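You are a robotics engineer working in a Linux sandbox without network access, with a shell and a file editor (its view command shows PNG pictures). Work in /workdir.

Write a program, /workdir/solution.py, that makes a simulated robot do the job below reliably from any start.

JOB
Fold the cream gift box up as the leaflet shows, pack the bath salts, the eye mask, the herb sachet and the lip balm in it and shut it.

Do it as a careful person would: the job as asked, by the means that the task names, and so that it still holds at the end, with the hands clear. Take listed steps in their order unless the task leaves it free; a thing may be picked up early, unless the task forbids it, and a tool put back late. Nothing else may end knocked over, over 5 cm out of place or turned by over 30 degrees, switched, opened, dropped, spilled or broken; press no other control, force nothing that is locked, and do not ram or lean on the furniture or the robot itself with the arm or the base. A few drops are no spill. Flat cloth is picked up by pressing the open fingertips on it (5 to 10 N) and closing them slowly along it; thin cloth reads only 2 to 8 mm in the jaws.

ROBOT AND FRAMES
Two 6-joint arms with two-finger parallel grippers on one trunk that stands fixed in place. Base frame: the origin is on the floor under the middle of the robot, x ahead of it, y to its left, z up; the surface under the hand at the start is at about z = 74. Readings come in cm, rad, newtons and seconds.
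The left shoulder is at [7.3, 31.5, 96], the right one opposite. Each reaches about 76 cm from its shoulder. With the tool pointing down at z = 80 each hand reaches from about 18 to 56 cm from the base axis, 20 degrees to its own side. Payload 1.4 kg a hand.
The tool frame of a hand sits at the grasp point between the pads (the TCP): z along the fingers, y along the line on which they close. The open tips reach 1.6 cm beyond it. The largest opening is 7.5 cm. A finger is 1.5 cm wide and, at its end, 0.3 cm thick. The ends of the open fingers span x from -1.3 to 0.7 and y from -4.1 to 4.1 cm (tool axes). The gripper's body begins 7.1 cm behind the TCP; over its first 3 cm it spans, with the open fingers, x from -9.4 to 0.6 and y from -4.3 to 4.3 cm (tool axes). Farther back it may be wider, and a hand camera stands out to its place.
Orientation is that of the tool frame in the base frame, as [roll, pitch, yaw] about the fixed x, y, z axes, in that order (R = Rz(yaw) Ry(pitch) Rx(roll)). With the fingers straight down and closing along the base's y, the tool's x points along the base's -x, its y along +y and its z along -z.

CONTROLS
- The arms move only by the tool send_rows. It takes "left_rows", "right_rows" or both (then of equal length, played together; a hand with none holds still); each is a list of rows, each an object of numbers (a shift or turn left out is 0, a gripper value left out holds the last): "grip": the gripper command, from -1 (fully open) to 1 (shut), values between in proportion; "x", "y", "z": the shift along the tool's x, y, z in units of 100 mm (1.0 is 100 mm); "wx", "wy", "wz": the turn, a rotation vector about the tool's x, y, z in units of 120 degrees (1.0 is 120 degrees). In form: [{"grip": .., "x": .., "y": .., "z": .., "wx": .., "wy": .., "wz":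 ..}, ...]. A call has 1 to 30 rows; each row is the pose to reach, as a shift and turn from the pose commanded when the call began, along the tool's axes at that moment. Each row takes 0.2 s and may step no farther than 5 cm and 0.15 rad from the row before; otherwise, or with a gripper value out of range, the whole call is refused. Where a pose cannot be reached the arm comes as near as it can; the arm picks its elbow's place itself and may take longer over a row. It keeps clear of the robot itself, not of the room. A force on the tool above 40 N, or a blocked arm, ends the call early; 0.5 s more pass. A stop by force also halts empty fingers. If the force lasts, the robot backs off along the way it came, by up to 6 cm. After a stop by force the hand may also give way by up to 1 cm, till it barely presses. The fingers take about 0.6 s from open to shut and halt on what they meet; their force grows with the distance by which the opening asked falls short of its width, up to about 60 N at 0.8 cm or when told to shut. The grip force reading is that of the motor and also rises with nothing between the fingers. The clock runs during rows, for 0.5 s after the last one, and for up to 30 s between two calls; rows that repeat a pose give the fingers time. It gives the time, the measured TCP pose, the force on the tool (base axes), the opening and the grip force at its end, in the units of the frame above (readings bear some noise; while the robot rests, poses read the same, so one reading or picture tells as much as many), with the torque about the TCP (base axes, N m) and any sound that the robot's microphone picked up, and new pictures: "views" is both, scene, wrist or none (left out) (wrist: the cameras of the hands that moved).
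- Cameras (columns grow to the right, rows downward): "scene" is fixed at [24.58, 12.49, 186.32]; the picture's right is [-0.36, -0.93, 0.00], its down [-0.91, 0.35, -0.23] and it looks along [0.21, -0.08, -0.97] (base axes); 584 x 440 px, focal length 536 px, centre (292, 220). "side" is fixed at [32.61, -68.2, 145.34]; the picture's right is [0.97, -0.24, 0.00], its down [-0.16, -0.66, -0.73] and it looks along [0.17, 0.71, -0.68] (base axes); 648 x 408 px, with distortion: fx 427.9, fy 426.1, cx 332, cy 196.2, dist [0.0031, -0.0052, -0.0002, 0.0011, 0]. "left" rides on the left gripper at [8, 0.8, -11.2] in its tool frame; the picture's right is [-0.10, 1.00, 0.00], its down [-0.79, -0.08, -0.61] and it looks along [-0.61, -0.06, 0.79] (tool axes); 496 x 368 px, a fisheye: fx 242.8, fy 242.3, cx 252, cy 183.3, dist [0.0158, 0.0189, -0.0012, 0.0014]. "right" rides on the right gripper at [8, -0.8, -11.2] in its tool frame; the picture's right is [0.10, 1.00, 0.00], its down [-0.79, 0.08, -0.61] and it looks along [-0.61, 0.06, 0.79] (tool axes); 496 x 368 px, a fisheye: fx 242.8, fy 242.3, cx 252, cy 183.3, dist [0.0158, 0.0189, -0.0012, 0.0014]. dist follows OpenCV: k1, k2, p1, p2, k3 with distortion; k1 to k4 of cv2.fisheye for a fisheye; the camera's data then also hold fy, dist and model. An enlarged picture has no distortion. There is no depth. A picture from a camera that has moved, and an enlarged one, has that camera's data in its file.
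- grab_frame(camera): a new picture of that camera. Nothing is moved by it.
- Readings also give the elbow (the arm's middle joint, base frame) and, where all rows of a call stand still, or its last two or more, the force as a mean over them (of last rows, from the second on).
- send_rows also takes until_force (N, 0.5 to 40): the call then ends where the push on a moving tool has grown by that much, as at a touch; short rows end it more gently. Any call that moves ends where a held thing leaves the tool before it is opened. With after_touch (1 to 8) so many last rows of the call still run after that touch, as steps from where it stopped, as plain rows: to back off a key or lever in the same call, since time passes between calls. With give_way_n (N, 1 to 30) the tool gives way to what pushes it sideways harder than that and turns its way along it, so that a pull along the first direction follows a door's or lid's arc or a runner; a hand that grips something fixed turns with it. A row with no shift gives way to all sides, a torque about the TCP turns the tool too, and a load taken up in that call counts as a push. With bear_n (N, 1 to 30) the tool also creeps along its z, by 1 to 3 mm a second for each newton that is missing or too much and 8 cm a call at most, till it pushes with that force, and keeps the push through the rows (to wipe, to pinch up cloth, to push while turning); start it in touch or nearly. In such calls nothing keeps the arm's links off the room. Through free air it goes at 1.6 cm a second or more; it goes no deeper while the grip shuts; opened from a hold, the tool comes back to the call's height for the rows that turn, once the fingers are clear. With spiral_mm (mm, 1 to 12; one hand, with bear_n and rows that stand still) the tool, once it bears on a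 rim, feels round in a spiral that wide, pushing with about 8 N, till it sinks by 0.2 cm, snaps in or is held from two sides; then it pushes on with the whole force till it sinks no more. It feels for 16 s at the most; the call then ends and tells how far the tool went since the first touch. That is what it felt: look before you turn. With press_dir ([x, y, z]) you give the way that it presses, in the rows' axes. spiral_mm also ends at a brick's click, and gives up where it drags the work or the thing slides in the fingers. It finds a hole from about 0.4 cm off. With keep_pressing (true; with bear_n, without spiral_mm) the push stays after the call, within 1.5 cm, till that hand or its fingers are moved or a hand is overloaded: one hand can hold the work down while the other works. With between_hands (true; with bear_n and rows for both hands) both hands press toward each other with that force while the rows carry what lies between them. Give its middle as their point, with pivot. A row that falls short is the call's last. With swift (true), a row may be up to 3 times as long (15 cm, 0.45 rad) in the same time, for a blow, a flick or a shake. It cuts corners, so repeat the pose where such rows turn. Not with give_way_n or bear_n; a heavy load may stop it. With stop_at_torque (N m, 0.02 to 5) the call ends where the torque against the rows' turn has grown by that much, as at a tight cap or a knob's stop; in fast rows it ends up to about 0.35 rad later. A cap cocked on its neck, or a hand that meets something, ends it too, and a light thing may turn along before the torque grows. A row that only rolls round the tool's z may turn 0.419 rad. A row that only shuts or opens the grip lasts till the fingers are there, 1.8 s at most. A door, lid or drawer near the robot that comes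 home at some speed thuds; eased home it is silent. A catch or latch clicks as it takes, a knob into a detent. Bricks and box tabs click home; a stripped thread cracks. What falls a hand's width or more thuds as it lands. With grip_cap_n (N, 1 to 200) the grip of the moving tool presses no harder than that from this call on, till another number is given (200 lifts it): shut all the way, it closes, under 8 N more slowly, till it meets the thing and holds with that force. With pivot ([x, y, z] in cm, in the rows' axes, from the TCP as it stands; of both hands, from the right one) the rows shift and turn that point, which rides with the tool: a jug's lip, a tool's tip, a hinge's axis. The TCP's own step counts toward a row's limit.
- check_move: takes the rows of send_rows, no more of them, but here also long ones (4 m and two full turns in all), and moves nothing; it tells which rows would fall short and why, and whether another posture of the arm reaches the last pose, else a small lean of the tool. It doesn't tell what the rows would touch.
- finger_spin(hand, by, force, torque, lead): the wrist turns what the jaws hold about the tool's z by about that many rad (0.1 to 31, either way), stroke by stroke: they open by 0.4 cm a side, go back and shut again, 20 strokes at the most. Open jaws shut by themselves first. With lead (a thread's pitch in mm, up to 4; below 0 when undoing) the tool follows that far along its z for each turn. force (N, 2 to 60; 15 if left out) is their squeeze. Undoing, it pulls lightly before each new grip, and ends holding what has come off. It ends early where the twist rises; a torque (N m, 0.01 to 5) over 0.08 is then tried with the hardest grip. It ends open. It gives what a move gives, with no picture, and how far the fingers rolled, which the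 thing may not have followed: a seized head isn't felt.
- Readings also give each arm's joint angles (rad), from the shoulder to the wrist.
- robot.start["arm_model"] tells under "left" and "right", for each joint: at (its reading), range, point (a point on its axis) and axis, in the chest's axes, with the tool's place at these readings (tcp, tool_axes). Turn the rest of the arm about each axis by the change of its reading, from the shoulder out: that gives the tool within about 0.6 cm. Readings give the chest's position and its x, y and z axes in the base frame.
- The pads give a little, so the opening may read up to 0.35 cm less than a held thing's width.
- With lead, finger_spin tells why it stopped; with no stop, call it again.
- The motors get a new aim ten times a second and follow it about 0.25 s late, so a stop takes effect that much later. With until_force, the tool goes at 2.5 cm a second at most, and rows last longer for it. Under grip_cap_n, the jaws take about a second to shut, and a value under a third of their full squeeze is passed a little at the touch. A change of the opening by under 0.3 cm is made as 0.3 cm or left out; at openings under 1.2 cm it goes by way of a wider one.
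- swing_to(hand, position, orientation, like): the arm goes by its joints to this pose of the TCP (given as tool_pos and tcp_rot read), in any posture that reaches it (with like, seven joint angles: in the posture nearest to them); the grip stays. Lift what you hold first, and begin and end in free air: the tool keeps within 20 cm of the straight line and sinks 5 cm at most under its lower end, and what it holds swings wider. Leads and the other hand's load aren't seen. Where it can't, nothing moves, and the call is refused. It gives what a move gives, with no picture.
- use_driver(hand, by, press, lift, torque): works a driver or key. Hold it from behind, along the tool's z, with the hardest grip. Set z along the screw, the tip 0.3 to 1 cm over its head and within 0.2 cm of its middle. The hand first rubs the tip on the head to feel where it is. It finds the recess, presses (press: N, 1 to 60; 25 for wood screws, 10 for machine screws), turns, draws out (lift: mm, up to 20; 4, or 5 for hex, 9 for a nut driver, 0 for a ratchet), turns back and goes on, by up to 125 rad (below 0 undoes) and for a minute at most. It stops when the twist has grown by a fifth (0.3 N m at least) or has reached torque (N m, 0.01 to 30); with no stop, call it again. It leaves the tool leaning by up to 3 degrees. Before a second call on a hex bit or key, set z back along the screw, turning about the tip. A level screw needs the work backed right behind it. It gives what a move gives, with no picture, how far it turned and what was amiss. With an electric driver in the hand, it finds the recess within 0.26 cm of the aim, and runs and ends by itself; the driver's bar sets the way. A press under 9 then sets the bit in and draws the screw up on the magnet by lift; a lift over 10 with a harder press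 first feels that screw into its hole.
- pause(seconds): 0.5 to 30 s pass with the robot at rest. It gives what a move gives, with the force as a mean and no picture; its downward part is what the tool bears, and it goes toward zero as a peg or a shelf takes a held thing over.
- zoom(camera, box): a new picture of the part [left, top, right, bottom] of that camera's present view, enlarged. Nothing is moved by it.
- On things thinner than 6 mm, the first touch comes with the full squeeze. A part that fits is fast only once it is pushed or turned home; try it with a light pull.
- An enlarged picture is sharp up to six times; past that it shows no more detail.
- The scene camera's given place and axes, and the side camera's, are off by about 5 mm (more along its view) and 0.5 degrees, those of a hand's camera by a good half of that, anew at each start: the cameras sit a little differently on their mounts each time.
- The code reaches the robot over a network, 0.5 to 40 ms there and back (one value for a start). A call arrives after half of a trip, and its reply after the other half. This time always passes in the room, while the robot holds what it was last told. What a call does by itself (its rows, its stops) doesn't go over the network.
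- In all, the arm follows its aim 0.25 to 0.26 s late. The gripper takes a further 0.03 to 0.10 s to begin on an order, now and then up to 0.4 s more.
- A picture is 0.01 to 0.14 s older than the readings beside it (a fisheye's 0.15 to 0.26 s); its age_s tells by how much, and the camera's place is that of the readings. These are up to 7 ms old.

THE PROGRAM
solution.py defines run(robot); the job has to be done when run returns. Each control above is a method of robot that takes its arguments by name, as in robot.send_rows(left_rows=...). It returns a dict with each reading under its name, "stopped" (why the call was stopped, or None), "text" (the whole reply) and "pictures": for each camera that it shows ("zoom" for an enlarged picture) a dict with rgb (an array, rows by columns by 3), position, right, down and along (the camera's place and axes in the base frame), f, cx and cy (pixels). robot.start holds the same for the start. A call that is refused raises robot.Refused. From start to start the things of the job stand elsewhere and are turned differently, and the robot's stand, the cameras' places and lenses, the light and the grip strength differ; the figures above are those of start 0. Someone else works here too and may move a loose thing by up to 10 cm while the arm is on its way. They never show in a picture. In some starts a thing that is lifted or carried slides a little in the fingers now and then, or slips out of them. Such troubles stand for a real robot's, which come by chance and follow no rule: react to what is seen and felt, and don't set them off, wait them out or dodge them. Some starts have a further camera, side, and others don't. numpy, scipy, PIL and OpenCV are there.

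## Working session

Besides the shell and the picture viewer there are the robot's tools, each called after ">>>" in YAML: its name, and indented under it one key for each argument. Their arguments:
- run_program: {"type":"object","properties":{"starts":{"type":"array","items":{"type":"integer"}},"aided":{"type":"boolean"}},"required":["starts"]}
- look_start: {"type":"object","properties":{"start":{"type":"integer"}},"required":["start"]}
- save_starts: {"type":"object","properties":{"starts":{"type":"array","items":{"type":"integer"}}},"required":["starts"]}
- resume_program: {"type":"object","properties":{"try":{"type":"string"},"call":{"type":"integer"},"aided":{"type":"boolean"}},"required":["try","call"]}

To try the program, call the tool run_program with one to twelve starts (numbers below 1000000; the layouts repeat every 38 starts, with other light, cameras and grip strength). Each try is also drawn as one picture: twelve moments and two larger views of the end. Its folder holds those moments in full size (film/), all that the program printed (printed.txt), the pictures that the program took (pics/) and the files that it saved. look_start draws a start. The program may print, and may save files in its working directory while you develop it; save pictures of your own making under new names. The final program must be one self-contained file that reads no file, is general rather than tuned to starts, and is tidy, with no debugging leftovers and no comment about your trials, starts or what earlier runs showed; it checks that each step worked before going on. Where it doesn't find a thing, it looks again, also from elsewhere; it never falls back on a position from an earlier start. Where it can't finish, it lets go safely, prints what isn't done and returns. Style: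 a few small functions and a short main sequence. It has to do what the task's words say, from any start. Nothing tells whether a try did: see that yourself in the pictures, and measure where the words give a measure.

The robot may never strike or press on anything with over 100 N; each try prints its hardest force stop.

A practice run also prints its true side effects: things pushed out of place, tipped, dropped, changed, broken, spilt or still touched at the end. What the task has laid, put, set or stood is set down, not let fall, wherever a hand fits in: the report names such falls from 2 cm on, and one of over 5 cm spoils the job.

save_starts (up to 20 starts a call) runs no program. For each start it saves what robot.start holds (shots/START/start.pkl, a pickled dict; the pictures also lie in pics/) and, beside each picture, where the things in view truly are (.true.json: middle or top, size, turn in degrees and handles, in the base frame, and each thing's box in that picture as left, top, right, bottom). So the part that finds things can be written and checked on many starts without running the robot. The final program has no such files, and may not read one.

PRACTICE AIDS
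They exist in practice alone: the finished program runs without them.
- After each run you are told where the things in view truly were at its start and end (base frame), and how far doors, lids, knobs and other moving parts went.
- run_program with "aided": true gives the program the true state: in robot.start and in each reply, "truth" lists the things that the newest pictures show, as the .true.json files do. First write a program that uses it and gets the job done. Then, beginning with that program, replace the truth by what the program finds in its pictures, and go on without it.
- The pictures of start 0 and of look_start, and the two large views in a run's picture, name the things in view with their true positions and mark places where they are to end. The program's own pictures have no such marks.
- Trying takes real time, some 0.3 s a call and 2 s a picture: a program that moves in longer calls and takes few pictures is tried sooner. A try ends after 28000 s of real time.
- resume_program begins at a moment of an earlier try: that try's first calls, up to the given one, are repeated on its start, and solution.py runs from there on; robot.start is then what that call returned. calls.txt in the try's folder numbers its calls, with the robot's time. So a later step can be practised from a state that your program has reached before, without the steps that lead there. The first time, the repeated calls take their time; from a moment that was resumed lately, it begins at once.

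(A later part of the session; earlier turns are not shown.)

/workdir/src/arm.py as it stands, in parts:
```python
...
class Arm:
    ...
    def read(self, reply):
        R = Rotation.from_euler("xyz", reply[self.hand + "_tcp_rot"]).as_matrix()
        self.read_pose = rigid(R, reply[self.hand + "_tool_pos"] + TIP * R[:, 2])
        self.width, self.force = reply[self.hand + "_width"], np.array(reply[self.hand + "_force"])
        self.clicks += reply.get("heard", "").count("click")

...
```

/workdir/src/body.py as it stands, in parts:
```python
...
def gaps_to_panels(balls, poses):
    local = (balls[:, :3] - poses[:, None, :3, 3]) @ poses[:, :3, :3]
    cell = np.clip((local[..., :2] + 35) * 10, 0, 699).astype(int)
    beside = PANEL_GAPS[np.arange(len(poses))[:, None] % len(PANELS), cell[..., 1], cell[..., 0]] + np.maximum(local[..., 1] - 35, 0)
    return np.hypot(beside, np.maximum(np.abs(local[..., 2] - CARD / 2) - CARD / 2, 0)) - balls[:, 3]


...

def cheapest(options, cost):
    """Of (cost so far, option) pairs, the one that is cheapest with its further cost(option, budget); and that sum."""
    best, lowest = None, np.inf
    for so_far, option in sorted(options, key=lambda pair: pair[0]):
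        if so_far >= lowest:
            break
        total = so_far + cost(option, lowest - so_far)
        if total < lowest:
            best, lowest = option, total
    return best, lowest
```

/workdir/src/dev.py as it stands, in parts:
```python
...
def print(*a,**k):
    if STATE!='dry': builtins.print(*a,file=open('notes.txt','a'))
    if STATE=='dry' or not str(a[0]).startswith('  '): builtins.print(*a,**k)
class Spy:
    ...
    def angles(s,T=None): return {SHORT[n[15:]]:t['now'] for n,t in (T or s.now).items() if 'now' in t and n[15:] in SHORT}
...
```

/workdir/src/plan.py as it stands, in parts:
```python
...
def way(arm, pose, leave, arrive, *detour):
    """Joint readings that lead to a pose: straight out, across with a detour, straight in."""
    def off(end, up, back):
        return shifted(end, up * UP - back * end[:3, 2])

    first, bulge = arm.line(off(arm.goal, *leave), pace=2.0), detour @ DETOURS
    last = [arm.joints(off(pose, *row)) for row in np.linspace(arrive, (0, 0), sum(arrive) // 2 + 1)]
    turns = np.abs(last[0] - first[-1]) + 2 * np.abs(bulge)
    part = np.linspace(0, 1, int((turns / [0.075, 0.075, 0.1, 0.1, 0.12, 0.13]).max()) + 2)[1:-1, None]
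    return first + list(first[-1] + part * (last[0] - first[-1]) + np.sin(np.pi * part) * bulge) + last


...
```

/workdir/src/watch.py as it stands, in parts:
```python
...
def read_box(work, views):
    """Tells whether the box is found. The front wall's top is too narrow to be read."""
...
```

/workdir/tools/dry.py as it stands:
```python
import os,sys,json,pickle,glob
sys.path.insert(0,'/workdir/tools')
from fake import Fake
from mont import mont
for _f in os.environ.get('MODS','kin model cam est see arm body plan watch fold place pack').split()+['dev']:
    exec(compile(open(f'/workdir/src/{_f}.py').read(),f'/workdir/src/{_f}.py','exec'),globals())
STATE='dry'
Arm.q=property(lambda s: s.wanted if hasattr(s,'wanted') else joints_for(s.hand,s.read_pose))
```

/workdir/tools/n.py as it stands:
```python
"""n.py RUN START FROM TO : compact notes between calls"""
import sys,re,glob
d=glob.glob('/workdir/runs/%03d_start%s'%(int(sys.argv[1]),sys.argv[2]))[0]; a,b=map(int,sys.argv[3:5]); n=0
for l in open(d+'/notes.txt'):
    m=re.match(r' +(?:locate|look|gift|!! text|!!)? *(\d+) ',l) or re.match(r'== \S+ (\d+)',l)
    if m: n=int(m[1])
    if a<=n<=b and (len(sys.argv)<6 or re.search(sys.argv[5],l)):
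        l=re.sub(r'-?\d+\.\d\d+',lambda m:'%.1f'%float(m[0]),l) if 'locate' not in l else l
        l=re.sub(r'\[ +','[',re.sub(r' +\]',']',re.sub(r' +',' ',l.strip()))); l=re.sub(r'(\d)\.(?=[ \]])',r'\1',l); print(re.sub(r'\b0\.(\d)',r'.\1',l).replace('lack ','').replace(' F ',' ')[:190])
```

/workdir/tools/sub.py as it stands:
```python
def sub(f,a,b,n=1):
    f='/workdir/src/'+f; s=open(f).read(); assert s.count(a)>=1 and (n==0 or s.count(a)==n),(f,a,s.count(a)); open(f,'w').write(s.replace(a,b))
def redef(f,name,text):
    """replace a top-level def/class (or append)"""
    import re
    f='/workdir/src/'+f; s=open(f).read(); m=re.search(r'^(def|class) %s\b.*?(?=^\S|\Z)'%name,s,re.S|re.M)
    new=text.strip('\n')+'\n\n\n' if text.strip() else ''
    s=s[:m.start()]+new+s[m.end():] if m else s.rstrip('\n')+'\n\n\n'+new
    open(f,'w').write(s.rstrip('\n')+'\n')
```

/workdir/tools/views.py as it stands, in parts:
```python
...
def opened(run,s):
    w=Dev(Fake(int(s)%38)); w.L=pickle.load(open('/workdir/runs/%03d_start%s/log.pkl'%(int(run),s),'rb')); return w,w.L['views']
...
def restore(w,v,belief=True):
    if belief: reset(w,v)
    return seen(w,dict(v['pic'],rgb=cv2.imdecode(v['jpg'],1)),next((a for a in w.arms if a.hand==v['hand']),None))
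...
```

```bash
cd /workdir && python3 - <<'E'
import glob,re,collections
c=collections.Counter()
for f in sorted(glob.glob('runs/10[2-4]_*/notes.txt')):
    mark='';tr=False
    for l in open(f):
        if l.startswith('=='): mark=l.split()[1]; tr=False
        if l.startswith('Taking'): tr=True
        m=re.match(r'  locate (\d+) \[(.*?)\] moved (\S+) (left|right)(.*?)off (\S+) (\S+)',l)
        if m:
            s=[float(x) for x in m[2].split(',')]; h=max(s[1::2]); c[int(h*10)]+=1
            if h<0.5 and not tr: print(f[5:17],mark,m[1],s,m[3],'off',m[6],m[7])
print(sorted(c.items()))
E
grep -h "pin (" runs/10[0-4]_*/notes.txt | sed 's/.*pin (\(.*\)).*/\1/' | awk -F, '{print $2*$3}' | sort -n | uniq -c; python3 tools/views.py 104:393:874,875 >/dev/null 2>&1; head -20 tools/views.py
```

```text
102_start386 front 462 [0.97, 0.41] 0.1 off -1.1 0.2
102_start397 pack 750 [0.96, 0.23, 0.96, 0.23] 0.1 off 0.1 -0.1
102_start399 pack 648 [0.98, 0.23, 0.98, 0.27] 0.1 off -0.6 -0.2
102_start400 pack 683 [0.98, 0.36] 0.1 off -0.2 -0.5
103_start391 ears 372 [0.97, 0.49] 0.1 off -0.0 -0.0
103_start405 pack 682 [0.96, 0.25, 0.96, 0.25] 0.1 off 0.2 0.0
103_start406 front 492 [0.93, 0.13, 0.93, 0.14] 0.4 off 0.7 0.1
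103_start406 back 558 [0.64, 0.45, 0.64, 0.45] 0.0 off 1.2 0.1
103_start406 back 572 [0.55, 0.19, 0.53, 0.24] 0.8 off 3.7 2.4
103_start406 back 593 [0.64, 0.2, 0.49, 0.13] 0.1 off 4.0 2.6
103_start406 check 671 [0.59, 0.48, 0.58, 0.47] 0.2 off 3.6 3.0
103_start406 pack 760 [0.0, 0.0, 0.73, 0.0] 15.3 off -19.5 20.3
103_start406 pack 764 [0.83, 0.22, 0.85, 0.13] 0.6 off -19.5 20.9
103_start406 pack 774 [0.0, 0.0, 0.8, 0.29] 15.3 off -19.5 20.5
103_start406 pack 777 [0.85, 0.12, 0.84, 0.11] 0.8 off -19.2 21.0
103_start406 pack 787 [0.0, 0.0, 0.81, 0.47] 16.1 off -19.1 16.8
103_start409 pack 730 [0.93, 0.46] 0.1 off -0.5 -0.2
104_start380 back 487 [0.0, 0.08, 0.17, 0.0] inf off 7.5 -25.1
104_start388 ready 60 [0.98, 0.42] 0.2 off 0.8 -0.5
104_start390 back 420 [0.21, 0.16, 0.12, 0.0] inf off -1.0 -9.9
104_start390 pack 660 [0.98, 0.4] 0.1 off -0.0 -0.2
104_start403 pack 747 [0.74, 0.01, 0.75, 0.18] 0.7 off 1.4 -12.8
104_start417 back 528 [0.01, 0.01, 0.63, 0.0] 14.2 off -1.2 -0.1
[(0, 35), (1, 5), (2, 12), (3, 8), (4, 12), (5, 36), (6, 45), (7, 96), (8, 377), (9, 3732)]
     25 -24
      6 12
     78 24
"""stored views with truth"""
import os
exec(open('/workdir/tools/dry.py').read().replace('Arm.q=property','_q=property'))
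def opened(run,s):
    w=Dev(Fake(int(s)%38)); w.L=pickle.load(open('/workdir/runs/%03d_start%s/log.pkl'%(int(run),s),'rb')); return w,w.L['views']
def grown(v):
    k=list(range(len(v['x']))); k+=list(range(len(Belief().x)-len(k))); P=v['P'][np.ix_(k,k)]; return v['x'][k],P+np.diag([1e-7*(i>=len(v['x'])) for i in range(len(k))])
def reset(w,v):
    w.belief.x,w.belief.P=grown(v); w.__dict__.update(copy.deepcopy(v['more'])); w.robot.T=v['T']; w.robot.n=v['n']
    for a,st in zip(w.arms,v['arms']): a.__dict__.update(st)
    w.holder=next((a for a in w.arms if a.hand==v['holder']),None)
def restore(w,v,belief=True):
    if belief: reset(w,v)
    return seen(w,dict(v['pic'],rgb=cv2.imdecode(v['jpg'],1)),next((a for a in w.arms if a.hand==v['hand']),None))
def draw(view,size=(480,360)):
    im=view.pic['rgb'][...,::-1].copy(); P=panel_poses(view.belief); pts=place_points(P[EDGE_PANEL],EDGE_POINT)
    vis=first_hits(P,view.camera()[:3,3],place_points(P[EDGE_PANEL],EDGE_POINT+.15*EDGE_OUT))>.98
    for u,s in zip(view.pixels(pts)[vis],view.shows(pts)[vis]): cv2.circle(im,tuple(int(round(x)) for x in np.clip(u,-99,999)),1,(0,0,255) if s else (255,80,0),-1)
    return cv2.resize(im,size)
def grey(im,size=(480,360)): return cv2.resize(cv2.cvtColor((im*127+128).clip(0,255).astype(np.uint8),cv2.COLOR_GRAY2BGR),size)
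```

```bash
cd /workdir && export OMP_NUM_THREADS=1 OPENBLAS_NUM_THREADS=1 && grep -h -A1 "  cover" runs/104_*/notes.txt | grep -v '^--' | cut -c1-60 | paste - - | awk '{print $2,$5,$6,$7,$8}' | cut -c1-4,18- | tr '\n' ';'; sed -n 21,40p tools/views.py; python3 tools/views.py 104:393:872,874,875,877; cat src/est.py
```

```text
0.99 moved 0.4 off;0.99moved 0.1 off;0.99moved 1.1 off;0.99 moved 0.1 off;0.99 moved 1.4 off;0.99 moved 0.1 off;0.47in: the tuck;0.49in: the tuck;0.48lap doesn't get;0.99 moved 0.3 off;0.99 moved 0.0 off;0.95 0.63] moved 12.7;0.44in: the lid;0.43in: the lid;0.43esn't go home;0.99 moved 1.0 off;0.99oved 0.1 off;0.99 moved 1.0 off;0.99moved 0.0 off;0.99moved 1.0 off;0.99moved 0.1 off;0.98moved 0.3 off;0.98 moved 0.1 off;if __name__=='__main__' and sys.argv[0].endswith('views.py'):
    ims=[]
    for a in sys.argv[1:]:
        r,s,ns=a.split(':'); w,V=opened(r,s)
        for n in ns.split(','):
            v=restore(w,min(V,key=lambda v:abs(v['n']-int(n.rstrip('c'))))); ims+=[draw(v)]+[grey(v.card)]*n.endswith('c')
    mont(ims,'/tmp/m.png',2 if len(ims)<5 else 3)


# ---------------------------------------------------------------- what is known, and how well

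CREASES = [name for name in PANELS if name != "floor"]
MOUNT = [0.3] * 3 + [0.007] * 3
OFFSETS = [0.017, 0.028, 0.035, 0.05, 0.03, 0.04]
PLAY = [0.004, 0.005, 0.005, 0.005, 0.004, 0.004]       # how far the joints' offsets stray from their usual ones
SPREAD = {"left": OFFSETS, "right": OFFSETS, "left camera": MOUNT, "right camera": MOUNT,
          "scene camera": [0.4, 0.4, 1.2, 0.006, 0.006, 0.001], "sway": [0.08] * 3 + [0.004] * 3,
          "box": [2.0, 2.0, 0.05, 0.1], "creases": [0.2] * len(CREASES), "usual left": OFFSETS, "usual right": OFFSETS}


class Belief:
    """Kalman estimate of the joints' offsets, the cameras' mounts, the box's place and its creases' angles."""

    def __init__(self):
        ends = np.cumsum([len(s) for s in SPREAD.values()])
        self.index = {name: np.arange(end - len(s), end) for (name, s), end in zip(SPREAD.items(), ends)}
        self.index.update({name: self.index["creases"][[k]] for k, name in enumerate(CREASES)})
        self.x = np.zeros(ends[-1])
        self.P = np.diag(np.concatenate(list(SPREAD.values())) ** 2)

    def __getitem__(self, name):
        return self.x[self.index[name]]

    def assume(self, name, value, spread):
        i = self.index[name]
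        self.x[i], self.P[i, :], self.P[:, i] = value, 0, 0
        self.P[i, i] = np.square(spread)

    def doubt(self, name, spread):
        self.P[self.index[name], self.index[name]] += np.square(spread)

    def stray(self, hand):
        """In a new posture, the joints' offsets are the usual ones again, within their play."""
        i, usual = self.index[hand], self.index["usual " + hand]
        self.x[i], self.P[i, :] = self.x[usual], self.P[usual, :]
        self.P[:, i] = self.P[:, usual]
        self.doubt(hand, PLAY)

    def slopes(self, predict, names):
        """The prediction, and how it changes with each of the unknowns named."""
        base = predict()
        J = np.zeros((*base.shape, len(self.x)))
        for i in np.concatenate([self.index[name] for name in names]):
            self.x[i] += 1e-4
            J[..., i] = (predict() - base) / 1e-4
            self.x[i] -= 1e-4
        return base, J

    def fuse(self, before, J, miss, noise, slack, worth=1.0):
        """One step of a robust update of the estimate `before`. Returns the covariance that goes with it."""
        miss = miss + J @ (self.x - before)
        step, prior = self.x - before, np.linalg.inv(self.P)
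        for wide in (4.0, 2.0, 1.0, 1.0):
            weight = worth / noise ** 2 / (1 + ((miss - J @ step) / (wide * np.maximum(slack, noise))) ** 2)
            P = np.linalg.inv(prior + J.T @ (J * weight[:, None]))
            step = P @ J.T @ (weight * miss)
        self.x = before + step
        return P

    def learn(self, predict, names, seen, noise):
        base, J = self.slopes(predict, names)
        spread = np.sqrt(((J @ self.P) * J).sum(1))
        self.P = self.fuse(self.x.copy(), J, seen - base, np.full(len(J), noise), spread)

    @property
    def box(self):
        return placed(self["box"])

    @property
    def angles(self):
        return dict(zip(CREASES, self["creases"]))


CREAM = (0.335, 0.015)


class View:
    """A picture together with the way its camera's true pose follows from the belief."""

    def __init__(self, belief, pic, arm, blockers, tint, edge):
        self.belief, self.pic, self.arm, self.blockers = belief, pic, arm, blockers
        self.name, self.support = arm.hand if arm else "scene", np.zeros(len(CREASES))
        self.q = arm.q if arm else None
        self.mount = inverse(arm.read_pose) @ camera_pose(pic) if arm else camera_pose(pic)
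        self.unknowns = [self.name + " camera", "sway"] + ([self.name] if arm else [])
        rgb = cv2.GaussianBlur(pic["rgb"].astype(np.float32), (0, 0), 0.7)
        self.light = rgb.mean(2)
        self.chroma = (np.log(rgb + 6) @ [[1, -0.5], [0, 1], [-1, -0.5]] - tint).astype(np.float32)
        self.slope = np.dstack(np.gradient(np.log(self.light + 20))[::-1])
        self.table = self.coloured((0, 0), (0.07, 0.05))
        self.cream = self.coloured(CREAM, (0.1, 0.07))
        (ahead, _, up), (x, _, z) = np.moveaxis(rays(pic) @ self.camera()[:3, :3].T, 2, 0), self.camera()[:3, 3]
        self.over_table = ((up < 0) & (ahead * (z - TABLE) > (x - edge) * up)).astype(np.float32)
        self.card = (self.cream - self.table) * self.over_table

    def coloured(self, chroma, tolerance):
        """For each pixel, from 0 to 1, whether it has this warmth and greenness, counted from the table's."""
        off = np.linalg.norm((self.chroma - chroma) / tolerance, axis=2)
        return (np.clip(4 - 3.5 * off, 0, 1) * (self.light > 40)).astype(np.float32)

    def on_hand(self):
        return self.mount @ nudge(self.belief[self.name + " camera"])

    def camera(self):
        if not self.arm:
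            return self.on_hand() @ nudge(self.belief["sway"] * [1, 1, 6, 0, 0, 0.7])
        return self.arm.true_pose(self.q) @ nudge(self.belief["sway"]) @ self.on_hand()

    def pixels(self, points):
        return pixels(self.pic, carry(inverse(self.camera()), points))

    def at(self, image, points):
        """An image's values where these points fall; 0 outside the picture."""
        return sample(image, self.pixels(points), cv2.BORDER_CONSTANT)

    def scale(self, points):
        """Pixels to the cm."""
        return self.pic["f"] / np.linalg.norm(points - self.camera()[:3, 3], axis=-1)

    def shows(self, points):
        """Which points lie in the picture, with no arm in front of them."""
        camera, size = self.camera(), np.array(self.light.shape[::-1])
        local, balls = carry(inverse(camera), points), carry(inverse(camera), self.blockers[:, :3])
        far, uv = np.linalg.norm(local, axis=1)[:, None], pixels(self.pic, local)
        along = np.clip(local / far @ balls.T, 0, far)
        past = np.sqrt(np.maximum((balls ** 2).sum(1) - 2 * along * (local / far @ balls.T) + along ** 2, 0))
        hidden = (past < 1.15 * self.blockers[:, 3] + 0.2) & (np.linalg.norm(balls, axis=1) > self.blockers[:, 3] + 3)
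        return ~hidden.any(1) & np.all((uv > 6) & (uv < size - 6), 1) & (local[:, 2] > 0.4 * far[:, 0])


def outline_samples():
    """Points along the panels' edges in the flat blank: panel number, place and outward direction."""
    found = []
    for k, (_, _, _, outline) in enumerate(PANELS.values()):
        corners = np.array(outline, float)
        sign = np.sign(cv2.contourArea(corners.astype(np.float32), True))
        for a, b in zip(corners, np.roll(corners, -1, 0)):
            along = unit(b - a)
            for s in np.arange(0.3, np.linalg.norm(b - a) - 0.2, 0.5):
                found.append([k, *(a + s * along), CARD / 2, sign * along[1], -sign * along[0], 0])
    found = np.array(found)
    return found[:, 0].astype(int), found[:, 1:4], found[:, 4:]


EDGE_PANEL, EDGE_POINT, EDGE_OUT = outline_samples()
EDGE_WORTH = 0.25       # neighbouring points err alike, so each counts for less


def panel_poses(belief):
    return belief.box @ np.array(list(folded(belief.angles).values()))


def place_points(poses, points):
    return np.einsum("nij,nj->ni", poses[:, :3, :3], points) + poses[:, :3, 3]


def first_hits(poses, eye, points):
    """For rays from the eye through the points, where each first meets a panel (1 is at the point)."""
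    local = (np.vstack([eye, points]) - poses[:, None, :3, 3]) @ poses[:, :3, :3]
    start, ray = local[:, :1], local[:, 1:] - local[:, :1]
    t = (np.reshape([0.02, CARD - 0.02], (2, 1, 1)) - start[..., 2]) / (ray[..., 2] + 1e-9)
    cell = np.clip((start[..., :2] + t[..., None] * ray[..., :2] + 35) * 10, 0, 699).astype(int)
    hit = PANEL_MASKS[np.arange(len(poses))[:, None], cell[..., 1], cell[..., 0]] & (t > 0)
    return np.where(hit, t, np.inf).min((0, 1))


PANEL_MASKS = np.array([cv2.fillPoly(np.zeros((700, 700), np.uint8), [((np.array(o) + 35) * 160 - 8).astype(np.int32)], 1, shift=4)
                        for _, _, _, o in PANELS.values()])


def outlines(view):
    """The edge points that show against the table: panel, place in the blank, and outward direction in the picture."""
    poses, eye = panel_poses(view.belief), view.camera()[:3, 3]
    T = poses[EDGE_PANEL]
    middle = place_points(T, EDGE_POINT)
    local_eye = np.einsum("nji,nj->ni", T[:, :3, :3], eye - middle)
    far_face = -np.sign(local_eye[:, 2]) * np.sign((local_eye * EDGE_OUT).sum(1))
    points = EDGE_POINT + far_face[:, None] * UP * CARD / 2
    along = np.cross(UP, EDGE_OUT)
    across = np.cross(along, local_eye)
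    across *= (np.sign((across * EDGE_OUT).sum(1)) / np.linalg.norm(across, axis=1))[:, None]
    uv = view.pixels(place_points(T, points))
    tangent = view.pixels(place_points(T, points + 0.05 * along)) - uv
    normal = tangent[:, ::-1] * [1, -1] / (np.linalg.norm(tangent, axis=1)[:, None] + 1e-9)
    normal *= np.sign((normal * (view.pixels(place_points(T, points + 0.05 * across)) - uv)).sum(1))[:, None]
    clear = np.all([np.isinf(first_hits(poses, eye, place_points(T, points + gap * across))) for gap in (0.2, 0.7)], 0)
    keep = clear & view.shows(middle) & (sample(view.over_table, uv + 4 * normal) > 0.5)
    return EDGE_PANEL[keep], points[keep], normal[keep]


def nearest_edges(view, uv, normal, reach):
    """How far out along each normal the card ends in the picture, whether it does, and whether it is too dark to tell."""
    s = np.arange(-reach.max() - 3, reach.max() + 3.01, 0.5)
    line = uv[:, None] + normal[:, None] * s[None, :, None]
    warmth = np.mean([sample(view.chroma, line + aside * normal[:, None, ::-1] * [1, -1])[..., 0] for aside in (-2, 0, 2)], 0)
    warmth, light = np.clip(warmth, 0.02, 0.3), sample(view.light, line)
    drop = (warmth[:, :-4] - warmth[:, 4:]) * (np.minimum(light[:, :-4], light[:, 4:]) > 42)
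    k = (drop * (np.abs(s[2:-2]) <= reach[:, None]))[:, 1:-1].argmax(1) + 1
    a, b, c = (drop[np.arange(len(k)), k + d] for d in (-1, 0, 1))
    return s[2:-2][k] + 0.25 * np.clip((a - c) / (a - 2 * b + c - 1e-9), -1, 1), b > 0.08, sample(view.light, uv) < 60


def fit_box(view):
    """Brings the belief in line with the box's outline in a picture. Returns the share of it that was found, and notes
    how well each panel is borne out."""
    belief = view.belief
    belief.assume("sway", 0, SPREAD["sway"])
    before = belief.x.copy()
    for most in (45, 25, 14, 8, 4, 3):
        panel, points, normal = outlines(view)
        if len(panel) < 10:
            return 0.0
        uv, J = belief.slopes(lambda: view.pixels(place_points(panel_poses(belief)[panel], points)),
                              view.unknowns + ["box", "creases"])
        J = np.einsum("ni,nij->nj", normal, J)
        reach = np.clip(2.5 * np.sqrt(((J @ belief.P) * J).sum(1)), 3, most)
        miss, found, dark = nearest_edges(view, uv, normal, reach)
        P = belief.fuse(before, J[found], miss[found], np.ones(found.sum()), reach[found] / 4, EDGE_WORTH)
    belief.P, found = P, found & (np.abs(miss) < 2)
    view.support = np.bincount(panel, np.where(found, 3, dark - 1), len(PANELS))[1:]
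    return found.sum() / ((found | ~dark).sum() + 2)


def fit_fingertips(view):
    """Learns where the hand camera sits from the dark fingertips against the card."""
    half = view.arm.width / 2 + 0.17
    tips = np.array([[0.6, y, 0.03] for y in ((-half, half) if half > 2 else (0.0,))])

    def predict():
        return pixels(view.pic, carry(inverse(view.on_hand()), tips)).ravel()

    seen = []
    for u, v in predict().reshape(-1, 2):
        grid = np.stack(np.meshgrid(u + np.arange(-18, 18, 0.25), v + np.arange(-18, 30, 0.25)), -1)
        patch = sample(view.light, grid)
        dark = patch < np.mean(np.percentile(patch, [5, 70]))
        count, labels = cv2.connectedComponents(dark.astype(np.uint8))
        rows, columns = np.nonzero(labels == np.argmax(np.bincount(labels[-1], dark[-1], count)))
        if np.percentile(patch, 70) < 2 * np.percentile(patch, 5) or not 8 < rows.min() < 150:
            return False
        top = rows < rows.min() + 8
        seen += [grid[rows[top], columns[top], 0].mean(), grid[rows.min(), 0, 1]]
    view.belief.learn(predict, [view.name + " camera"], np.array(seen), 0.5)
    return True
```

View /tmp/m.png

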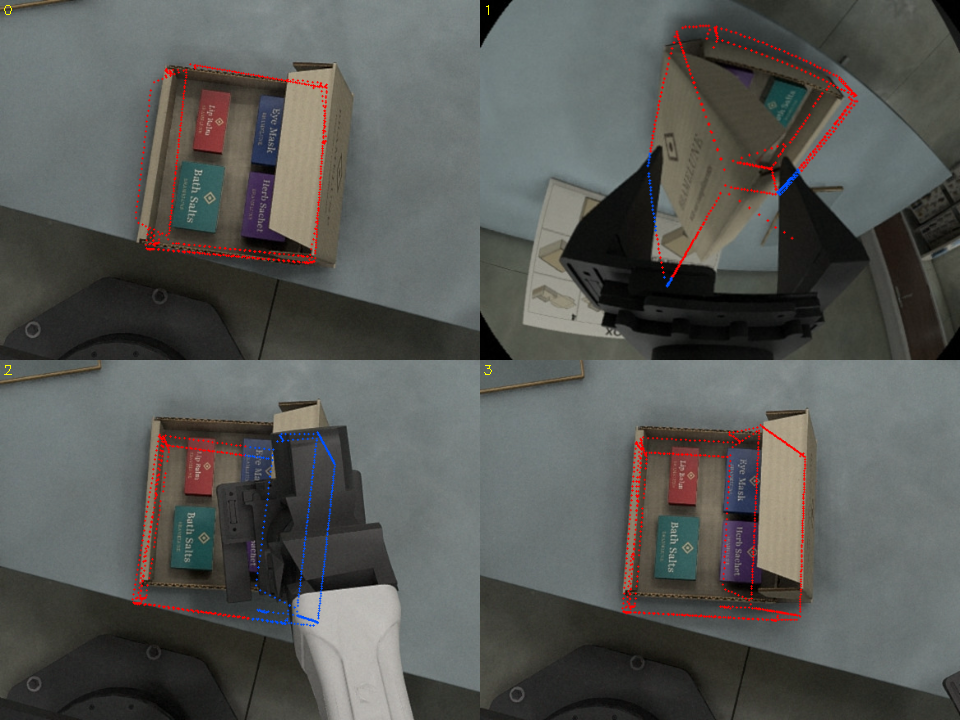

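```bash
cd /workdir && python3 tools/n.py 104 417 812 879 '95>|Tak|cover|moved .* (left|right)' | cut -c1-130; grep -h " 95>" runs/104_*/notes.txt | sed 's/.*95>\([0-9]*\).*lack \[\(.*\)\] F \[\(.*\)\]/\1 \2 \3/' | awk '{printf "%s:%s(%s) ",$1,$4,$7}'; echo; sed -n '/^def find_box/,/^def table_edge/p' src/see.py | head -70
```

```text
817 87>89 95>94 90>86 [.5 -6.8 4.3] [-.5 .1 .0] [.4 -2.6 6]
cover 1.0
locate 832 [.99, .96] moved .1 right [.22 .18 .18] off -.3 .3 .5 top=77(81) inner=102(98) bE+=85(90) bE-=82(90)
833 87>89 95>94 90>86 [1.2 -5.5 4.9] [-1.2 -1.2 -.6] [-4.2 -2.5 11.1]
834 87>89 95>94 90>86 [1.1 -5.5 4.9] [-1.1 -1.1 -.6] [-3.2 .2 15.7]
835 87>88 95>94 90>86 [1.1 -5.6 4.9] [-1.1 -1.1 -.6] [-3.3 -1.9 19.1]
Taking it up again: the lid doesn't go home
locate 846 [.97, .99] moved .1 right [.09 .13 .45] off -.4 .3 .5 top=77(81) inner=102(98) bE+=85(89) bE-=82(89)
locate 848 [.99, .99] moved .0 right [.07 -.04 .06] off -.4 .3 .5 top=77(81) inner=102(98) bE+=85(89) bE-=82(89)
locate 851 [.99, .94] moved .0 right [.14 .1 .06] off -.4 .3 .5 top=77(81) inner=102(98) bE-=82(89)
852 87>88 95>95 90>85 [1.0 -5.6 4.8] [-1.0 -1.1 -.5] [-3.4 -2.1 9.5]
853 87>88 95>95 90>85 [1.0 -5.6 4.8] [-1.0 -1.1 -.6] [-2.2 -.7 15.2]
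854 87>88 95>95 90>85 [.9 -5.6 4.8] [-.9 -1.1 -.5] [0 2.3 19.9]
Taking it up again: the lid doesn't go home
locate 865 [.98, .99] moved .1 right [.14 .04 .37] off -.4 .3 .5 top=77(81) inner=102(98) bE+=85(89) bE-=82(89)
locate 867 [.99, .99] moved .0 right [.07 -.03 .04] off -.4 .3 .5 fE+=85(90) top=77(81) inner=102(98) bE+=85(89) lid=90(95) bE-=82
locate 870 [.99, .92] moved .0 right [.17 .2 -.07] off -.4 .3 .5 fE+=85(90) top=77(81) inner=102(98) lid=90(95) bE-=82(89)
871 87>88 95>95 90>85 [1.1 -5.5 4.8] [-1.1 -1.1 -.5] [-3.8 -3.9 9.8]
cover 1.0
95:-0.04(7.1) 95:-0.22(7.2) 95:0.11(9.4) 95:-0.02(11.) 95:0.18(9.5) 95:-0.08(9.8) 86:-1.21(10.4) 86:-1.29(15.8) 86:-1.39(17.3) 79:-2.98(11.6) 79:-3.02(15.5) 79:-2.93(19.6) 95:-0.12(6.4) 95:-0.36(8.3) 46:2.1(-0.9) 45:1.05(1.3) 45:1.04(-0.8) 45:1.01(-0.4) 95:-0.03(10.3) 95:-0.22(11.7) 95:0.1(8.7) 95:0.01(10.2) 95:0.09(8.3) 95:-0.01(10.5) 94:0.03(6.) 94:-0.58(11.1) 94:-0.62(15.7) 94:-0.63(19.1) 95:-0.54(9.5) 95:-0.55(15.2) 95:-0.54(19.9) 95:-0.48(9.8) 
def find_box(view, xs, ys, turns):
    poses = np.array(list(folded(view.belief.angles).values()))[EDGE_PANEL[::3]]
    points = np.vstack([place_points(poses, (EDGE_POINT + out * EDGE_OUT)[::3]) for out in (-2.0, -0.5, 0.5)])
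    return best_place(view, view.card, points, np.repeat([1, 1, -1], len(poses)), xs, ys, turns)[1]


def find_leaflet(view, edge):
    """The room that the leaflet takes up."""
    face = [[x, v - 1, v] for x, v in product(np.linspace(-0.96, 0.96, 14), np.linspace(0.03, 0.97, 10))]
    beside = [[x, -1.08, 0] for x in np.linspace(-1, 1, 30)] + [[x, v - 1, v] for x, v in product((-1.04, 1.04), np.linspace(0, 1, 10))]
    _, place = best_place(view, view.coloured(PAPER, (0.06, 0.05)) - view.table, np.array(face + beside) * LEAFLET,
                          np.repeat([1, -1], [len(face), len(beside)]), edge + np.arange(39, 78, 3), range(-45, 25, 4), range(-130, -49, 10))
    balls = np.array([[x, side * (1 - v), v] for x, side, v in product(np.linspace(-1, 1, 11), (1, -1), np.linspace(0.04, 1, 7))])
    return np.pad(carry(placed(place), balls * (LEAFLET - 1.5)), ((0, 0), (0, 1)), constant_values=2.6)


def gift_image(view, name):
    """1 where a picture has a gift's colour, less for the glare on its top, and -1 for the table, the board or the card."""
    along, across = np.moveaxis(view.chroma @ turn(UP, GIFTS[name].hue)[:2, :2], 2, 0)
    own = np.clip((along - 0.11 - 2.2 * np.abs(across)) / 0.08, 0, 1)
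    usual = np.percentile(np.append(view.light[view.table > 0.5], 128), 90)
    glare = np.clip(10 * (view.light / usual - 1.05), 0, 1) * (view.chroma[..., 0] < 0.17)
    return (own + (1 - own) * (0.3 * glare - (1 - glare) * view.coloured((0.17, 0.0), (0.28, 0.09)))).astype(np.float32)


def gift_fit(view, image, pose, size):
    """The number of pixels of a gift's colour within its outline at that pose, less that of the ground."""
    return covered(image, [cv2.convexHull(view.pixels(carry(pose, CORNERS * np.subtract(size, 0.08))).astype(np.float32))])


def find_gift(view, name, ground):
    """Where a picture shows a gift, if it does. ground(x, y) is the height of what it would lie on."""
    image, size = gift_image(view, name), np.array(GIFTS[name].size)
    points = plane(np.arange(12, 84, 0.5), np.arange(-55, 60, 0.5), TABLE + 2)
    colour = cv2.blur(np.maximum(2 * view.at(image, points) - 1, 0), (9, 9))
    x, y, _ = points.reshape(-1, 3)[colour.argmax()]
    z = ground(x, y) + size[2] / 2
    whole = size[0] * size[1] * view.scale([x, y, z]) ** 2

    def score(place):
        return gift_fit(view, image, placed(place), size) / whole - 0.015 * (place[2] - z) ** 2 - 0.3 * (place[2] - z) ** 4

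    share, place = max((climb(score, (x, y, z, yaw), (0.8, 0.8, 0.5 if view.arm else 0.001, 0.4), 16) for yaw in (0, 1, 2)), key=lambda pair: pair[0])
    view.area = share, colour.max()
    return place if share > 0.25 and colour.max() > 0.05 else None


def find_in_hand(view, name, held):
    """The hand's pose in the frame of the gift that it holds, which may have slid or tilted between the pads."""
    image, pose = gift_image(view, name), view.arm.pose

    def slid(x, z, pitch):
        return held @ rigid(turn([0, 1, 0], 10 * pitch), [x, 0, z])

    def score(by):
        return gift_fit(view, image, pose @ inverse(slid(*by)), GIFTS[name].size) / view.scale(pose[:3, 3]) ** 2 - 1.5 * np.log1p(np.square(by) / 0.25).sum()

    return slid(*climb(score, np.zeros(3), 0.6)[1])
```

```bash
cd /workdir && export OMP_NUM_THREADS=1 OPENBLAS_NUM_THREADS=1 && sed -n '1,/^def find_box/p' src/see.py | sed -n '/def covered/,/def best_place/p' | head -70; cat > /tmp/e.py <<'E'
import sys; sys.argv=sys.argv[:1]
exec(open('/workdir/tools/views.py').read())
import io,contextlib
from multiprocessing import Pool
def one(d):
    r,s=re.match(r'.*/(\d+)_start(\d+)',d).groups(); w,V=opened(r,s); out=''
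    if 'pack' not in w.L['marks']: return ''
    for n in (w.L['marks']['pack']['n'],):
      for v in [v for v in V if v['n']>n and not v['hand']][:1]:
        view=restore(w,v); E=('back ear+','back ear-'); was=[w.belief.angles[e] for e in E]; w.expected={e:78 for e in E}
        with contextlib.redirect_stdout(io.StringIO()): read_box(w,[view])
        A=w.robot.angles(w.robot.T); out+=f"{s}: "+' '.join(f"{a:.0f}>{w.belief.angles[e]:.0f}({A.get(e,0):.0f})" for a,e in zip(was,E))+' | '
    return out
print(''.join(Pool(2).map(one,sorted(glob.glob('/workdir/runs/10[34]_*')))))
E
python3 /tmp/e.py
```

```text
def covered(image, outlines_in_pixels):
    """The sum of an image over the area within the outlines."""
    mask = np.zeros(image.shape, np.uint8)
    for uv in outlines_in_pixels:
        cv2.fillPoly(mask, [np.round(np.clip(uv, -4000, 4000) * 8).astype(np.int32)], 1, shift=3)
    return cv2.mean(image, mask)[0] * cv2.countNonZero(mask)


def agreement(view, poses, moved):
    """How well a picture bears the panels out: by the card within their outline, and by the edges of the moved ones."""
    eye = view.camera()[:3, 3]
    uv = view.pixels(place_points(poses[EDGE_PANEL], EDGE_POINT))
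    area = covered(view.card, [uv[EDGE_PANEL == k] for k in range(len(poses))]) / view.scale(poses[0, :3, 3]) ** 2
    T, out = np.tile(poses[EDGE_PANEL[moved]], (2, 1, 1)), np.tile(EDGE_OUT[moved], (2, 1))
    flat = np.vstack([EDGE_POINT[moved] + face * UP for face in (-CARD / 2, CARD / 2)])
    points = place_points(T, flat)
    seen = (view.shows(points) & (first_hits(poses, eye, place_points(T, flat + 0.12 * out)) > 1)).reshape(2, -1)
    uv = view.pixels(points)
    along = (view.pixels(place_points(T, flat + 0.1 * np.cross(UP, out))) - uv) * 10
    length, slope = np.linalg.norm(along, axis=1) + 1e-6, sample(view.slope, uv)
    across = (np.abs(slope[:, 0] * along[:, 1] - slope[:, 1] * along[:, 0]) - 2 * np.abs((slope * along).sum(1))) / length
    weight = (seen / np.maximum(seen.sum(0), 1)).ravel() * length / view.scale(points)
    within = view.pixels(place_points(T, flat - 0.6 * out))
    breadth = np.abs(((within - uv) * along[:, ::-1]) @ [1, -1]) / length / view.scale(points)
    return area + weight @ (np.tanh(np.maximum(across, 0) / 0.03) - 0.25 - breadth * (1 - sample(view.cream, within)))


def climb(score, start, spread, rounds=12):
    """The best point near a start, found by drawing ever more narrowly round the best ones so far."""
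    random, tried = np.random.default_rng(0), [(score(start), np.array(start))]
    shape = np.diag(np.square(spread) * np.ones(len(start)))
    for _ in range(rounds):
        tried += [(score(x), x) for x in random.multivariate_normal(tried[0][1], shape, 8 * len(start))]
        tried.sort(key=lambda pair: -pair[0])
        shape = 0.3 * shape + np.cov([x for _, x in tried[:3 * len(start)]], rowvar=False)
    return tried[0]


def read_creases(belief, views, likely):
    """Turns these creases, in thought, from their likely angles to where the pictures agree best with them."""
    names = [name for name in CREASES if name in likely]
    expected = np.array([likely[name] for name in names], float)
    moved = np.array([bool(set(names) & set(lineage(name))) for name in PANELS])[EDGE_PANEL]

    def score(angles):
        poses = belief.box @ np.array(list(folded({**belief.angles, **dict(zip(names, angles))}).values()))
        return sum(agreement(view, poses, moved) for view in views) - TRUST * np.log1p(((angles - expected) / 6) ** 2).sum()

    alone = np.eye(len(names))
    against_next = [one - other for (name, one), (child, other) in product(zip(names, alone), repeat=2) if PANELS[child][0] == name]
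    best = expected
    for way in [*alone, *against_next] * min(len(names), 2):
        best = max([best] + [angles for by in range(-120, 121, 3) if np.all(np.abs((angles := best + by * way) - 48) < 64)], key=score)
    for name, angle in zip(names, climb(score, best, 5.0, 4 * min(len(names), 3))[1]):
        belief.assume(name, angle, 2.0)


# ---------------------------------------------------------------- finding things

LEAFLET = np.array([21.0, 9.65, 26.5])      # it stands like a tent: half its width, half its depth, its height
PAPER = (0.2, 0.0)
CORNERS = np.array(list(product((-0.5, 0.5), repeat=3)))


def plane(xs, ys, z):
    return np.stack(np.meshgrid(xs, ys, [z], indexing="ij"), -1)[:, :, 0]


def table_edge(view):
    """How far ahead the table begins: the clearest line across the picture. The nearest ones may be the robot's trunk, and count for less."""
381: 83>85(84) 78>77(78) | 383: 85>86(86) 80>84(81) | 391: 90>87(88) 81>82(82) | 396: 87>85(88) 81>81(81) | 402: 83>85(86) 77>79(78) | 405: 87>87(87) 79>79(78) | 406: 84>78(86) 73>94(77) | 407: 88>78(88) 83>84(83) | 408: 85>86(86) 81>82(82) | 409: 85>87(85) 84>86(85) | 410: 87>85(87) 80>80(81) | 384: 91>84(85) 79>81(79) | 388: 88>85(84) 82>82(82) | 390: 84>86(86) 82>83(83) | 393: 85>83(84) 80>81(80) | 394: 85>80(81) 84>92(85) | 403: 89>77(70) 81>80(80) | 414: 83>78(86) 81>85(81) | 415: 86>77(87) 78>75(79) | 416: 86>88(87) 78>81(77) | 417: 86>87(87) 81>81(80) | 
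```

```bash
cd /workdir && export OMP_NUM_THREADS=1 OPENBLAS_NUM_THREADS=1 && grep -n "ear" src/model.py | cut -c1-220 && python3 - <<'E'
exec(open('/workdir/tools/sub.py').read())
# 1. wide berth on the way
sub('body.py','''def cheapest(options, cost):''','''def closeness(balls, panels, wanted):
    """What speaks against a fast or unsure hand that is nearer to the card than wanted."""
    return 0.4 * max(0.0, wanted - gaps_to_panels(balls, panels).min()) ** 2


def cheapest(options, cost):''')
sub('plan.py','''    """Joint readings that lead to a pose: straight out, across with a detour, straight in."""''','''    """Joint readings that lead to a pose, in three parts: straight out, across with a detour, straight in."""''')
sub('plan.py','''    return first + list(first[-1] + part * (last[0] - first[-1]) + np.sin(np.pi * part) * bulge) + last
''','''    return first[:-1], list(first[-1] + part * (last[0] - first[-1]) + np.sin(np.pi * part) * bulge), last[1:]
''')
sub('plan.py''','''.max()) + 2)[1:-1, None]''','''.max()) + 2)[:, None]''') if False else sub('plan.py','.max()) + 2)[1:-1, None]','.max()) + 2)[:, None]')
E
echo
```

```text
29:            ("front ear", "side" + tag, (0, -7.57), (0, -1),
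31:            ("back ear", "side" + tag, (0, 7.57), (0, 1),
```

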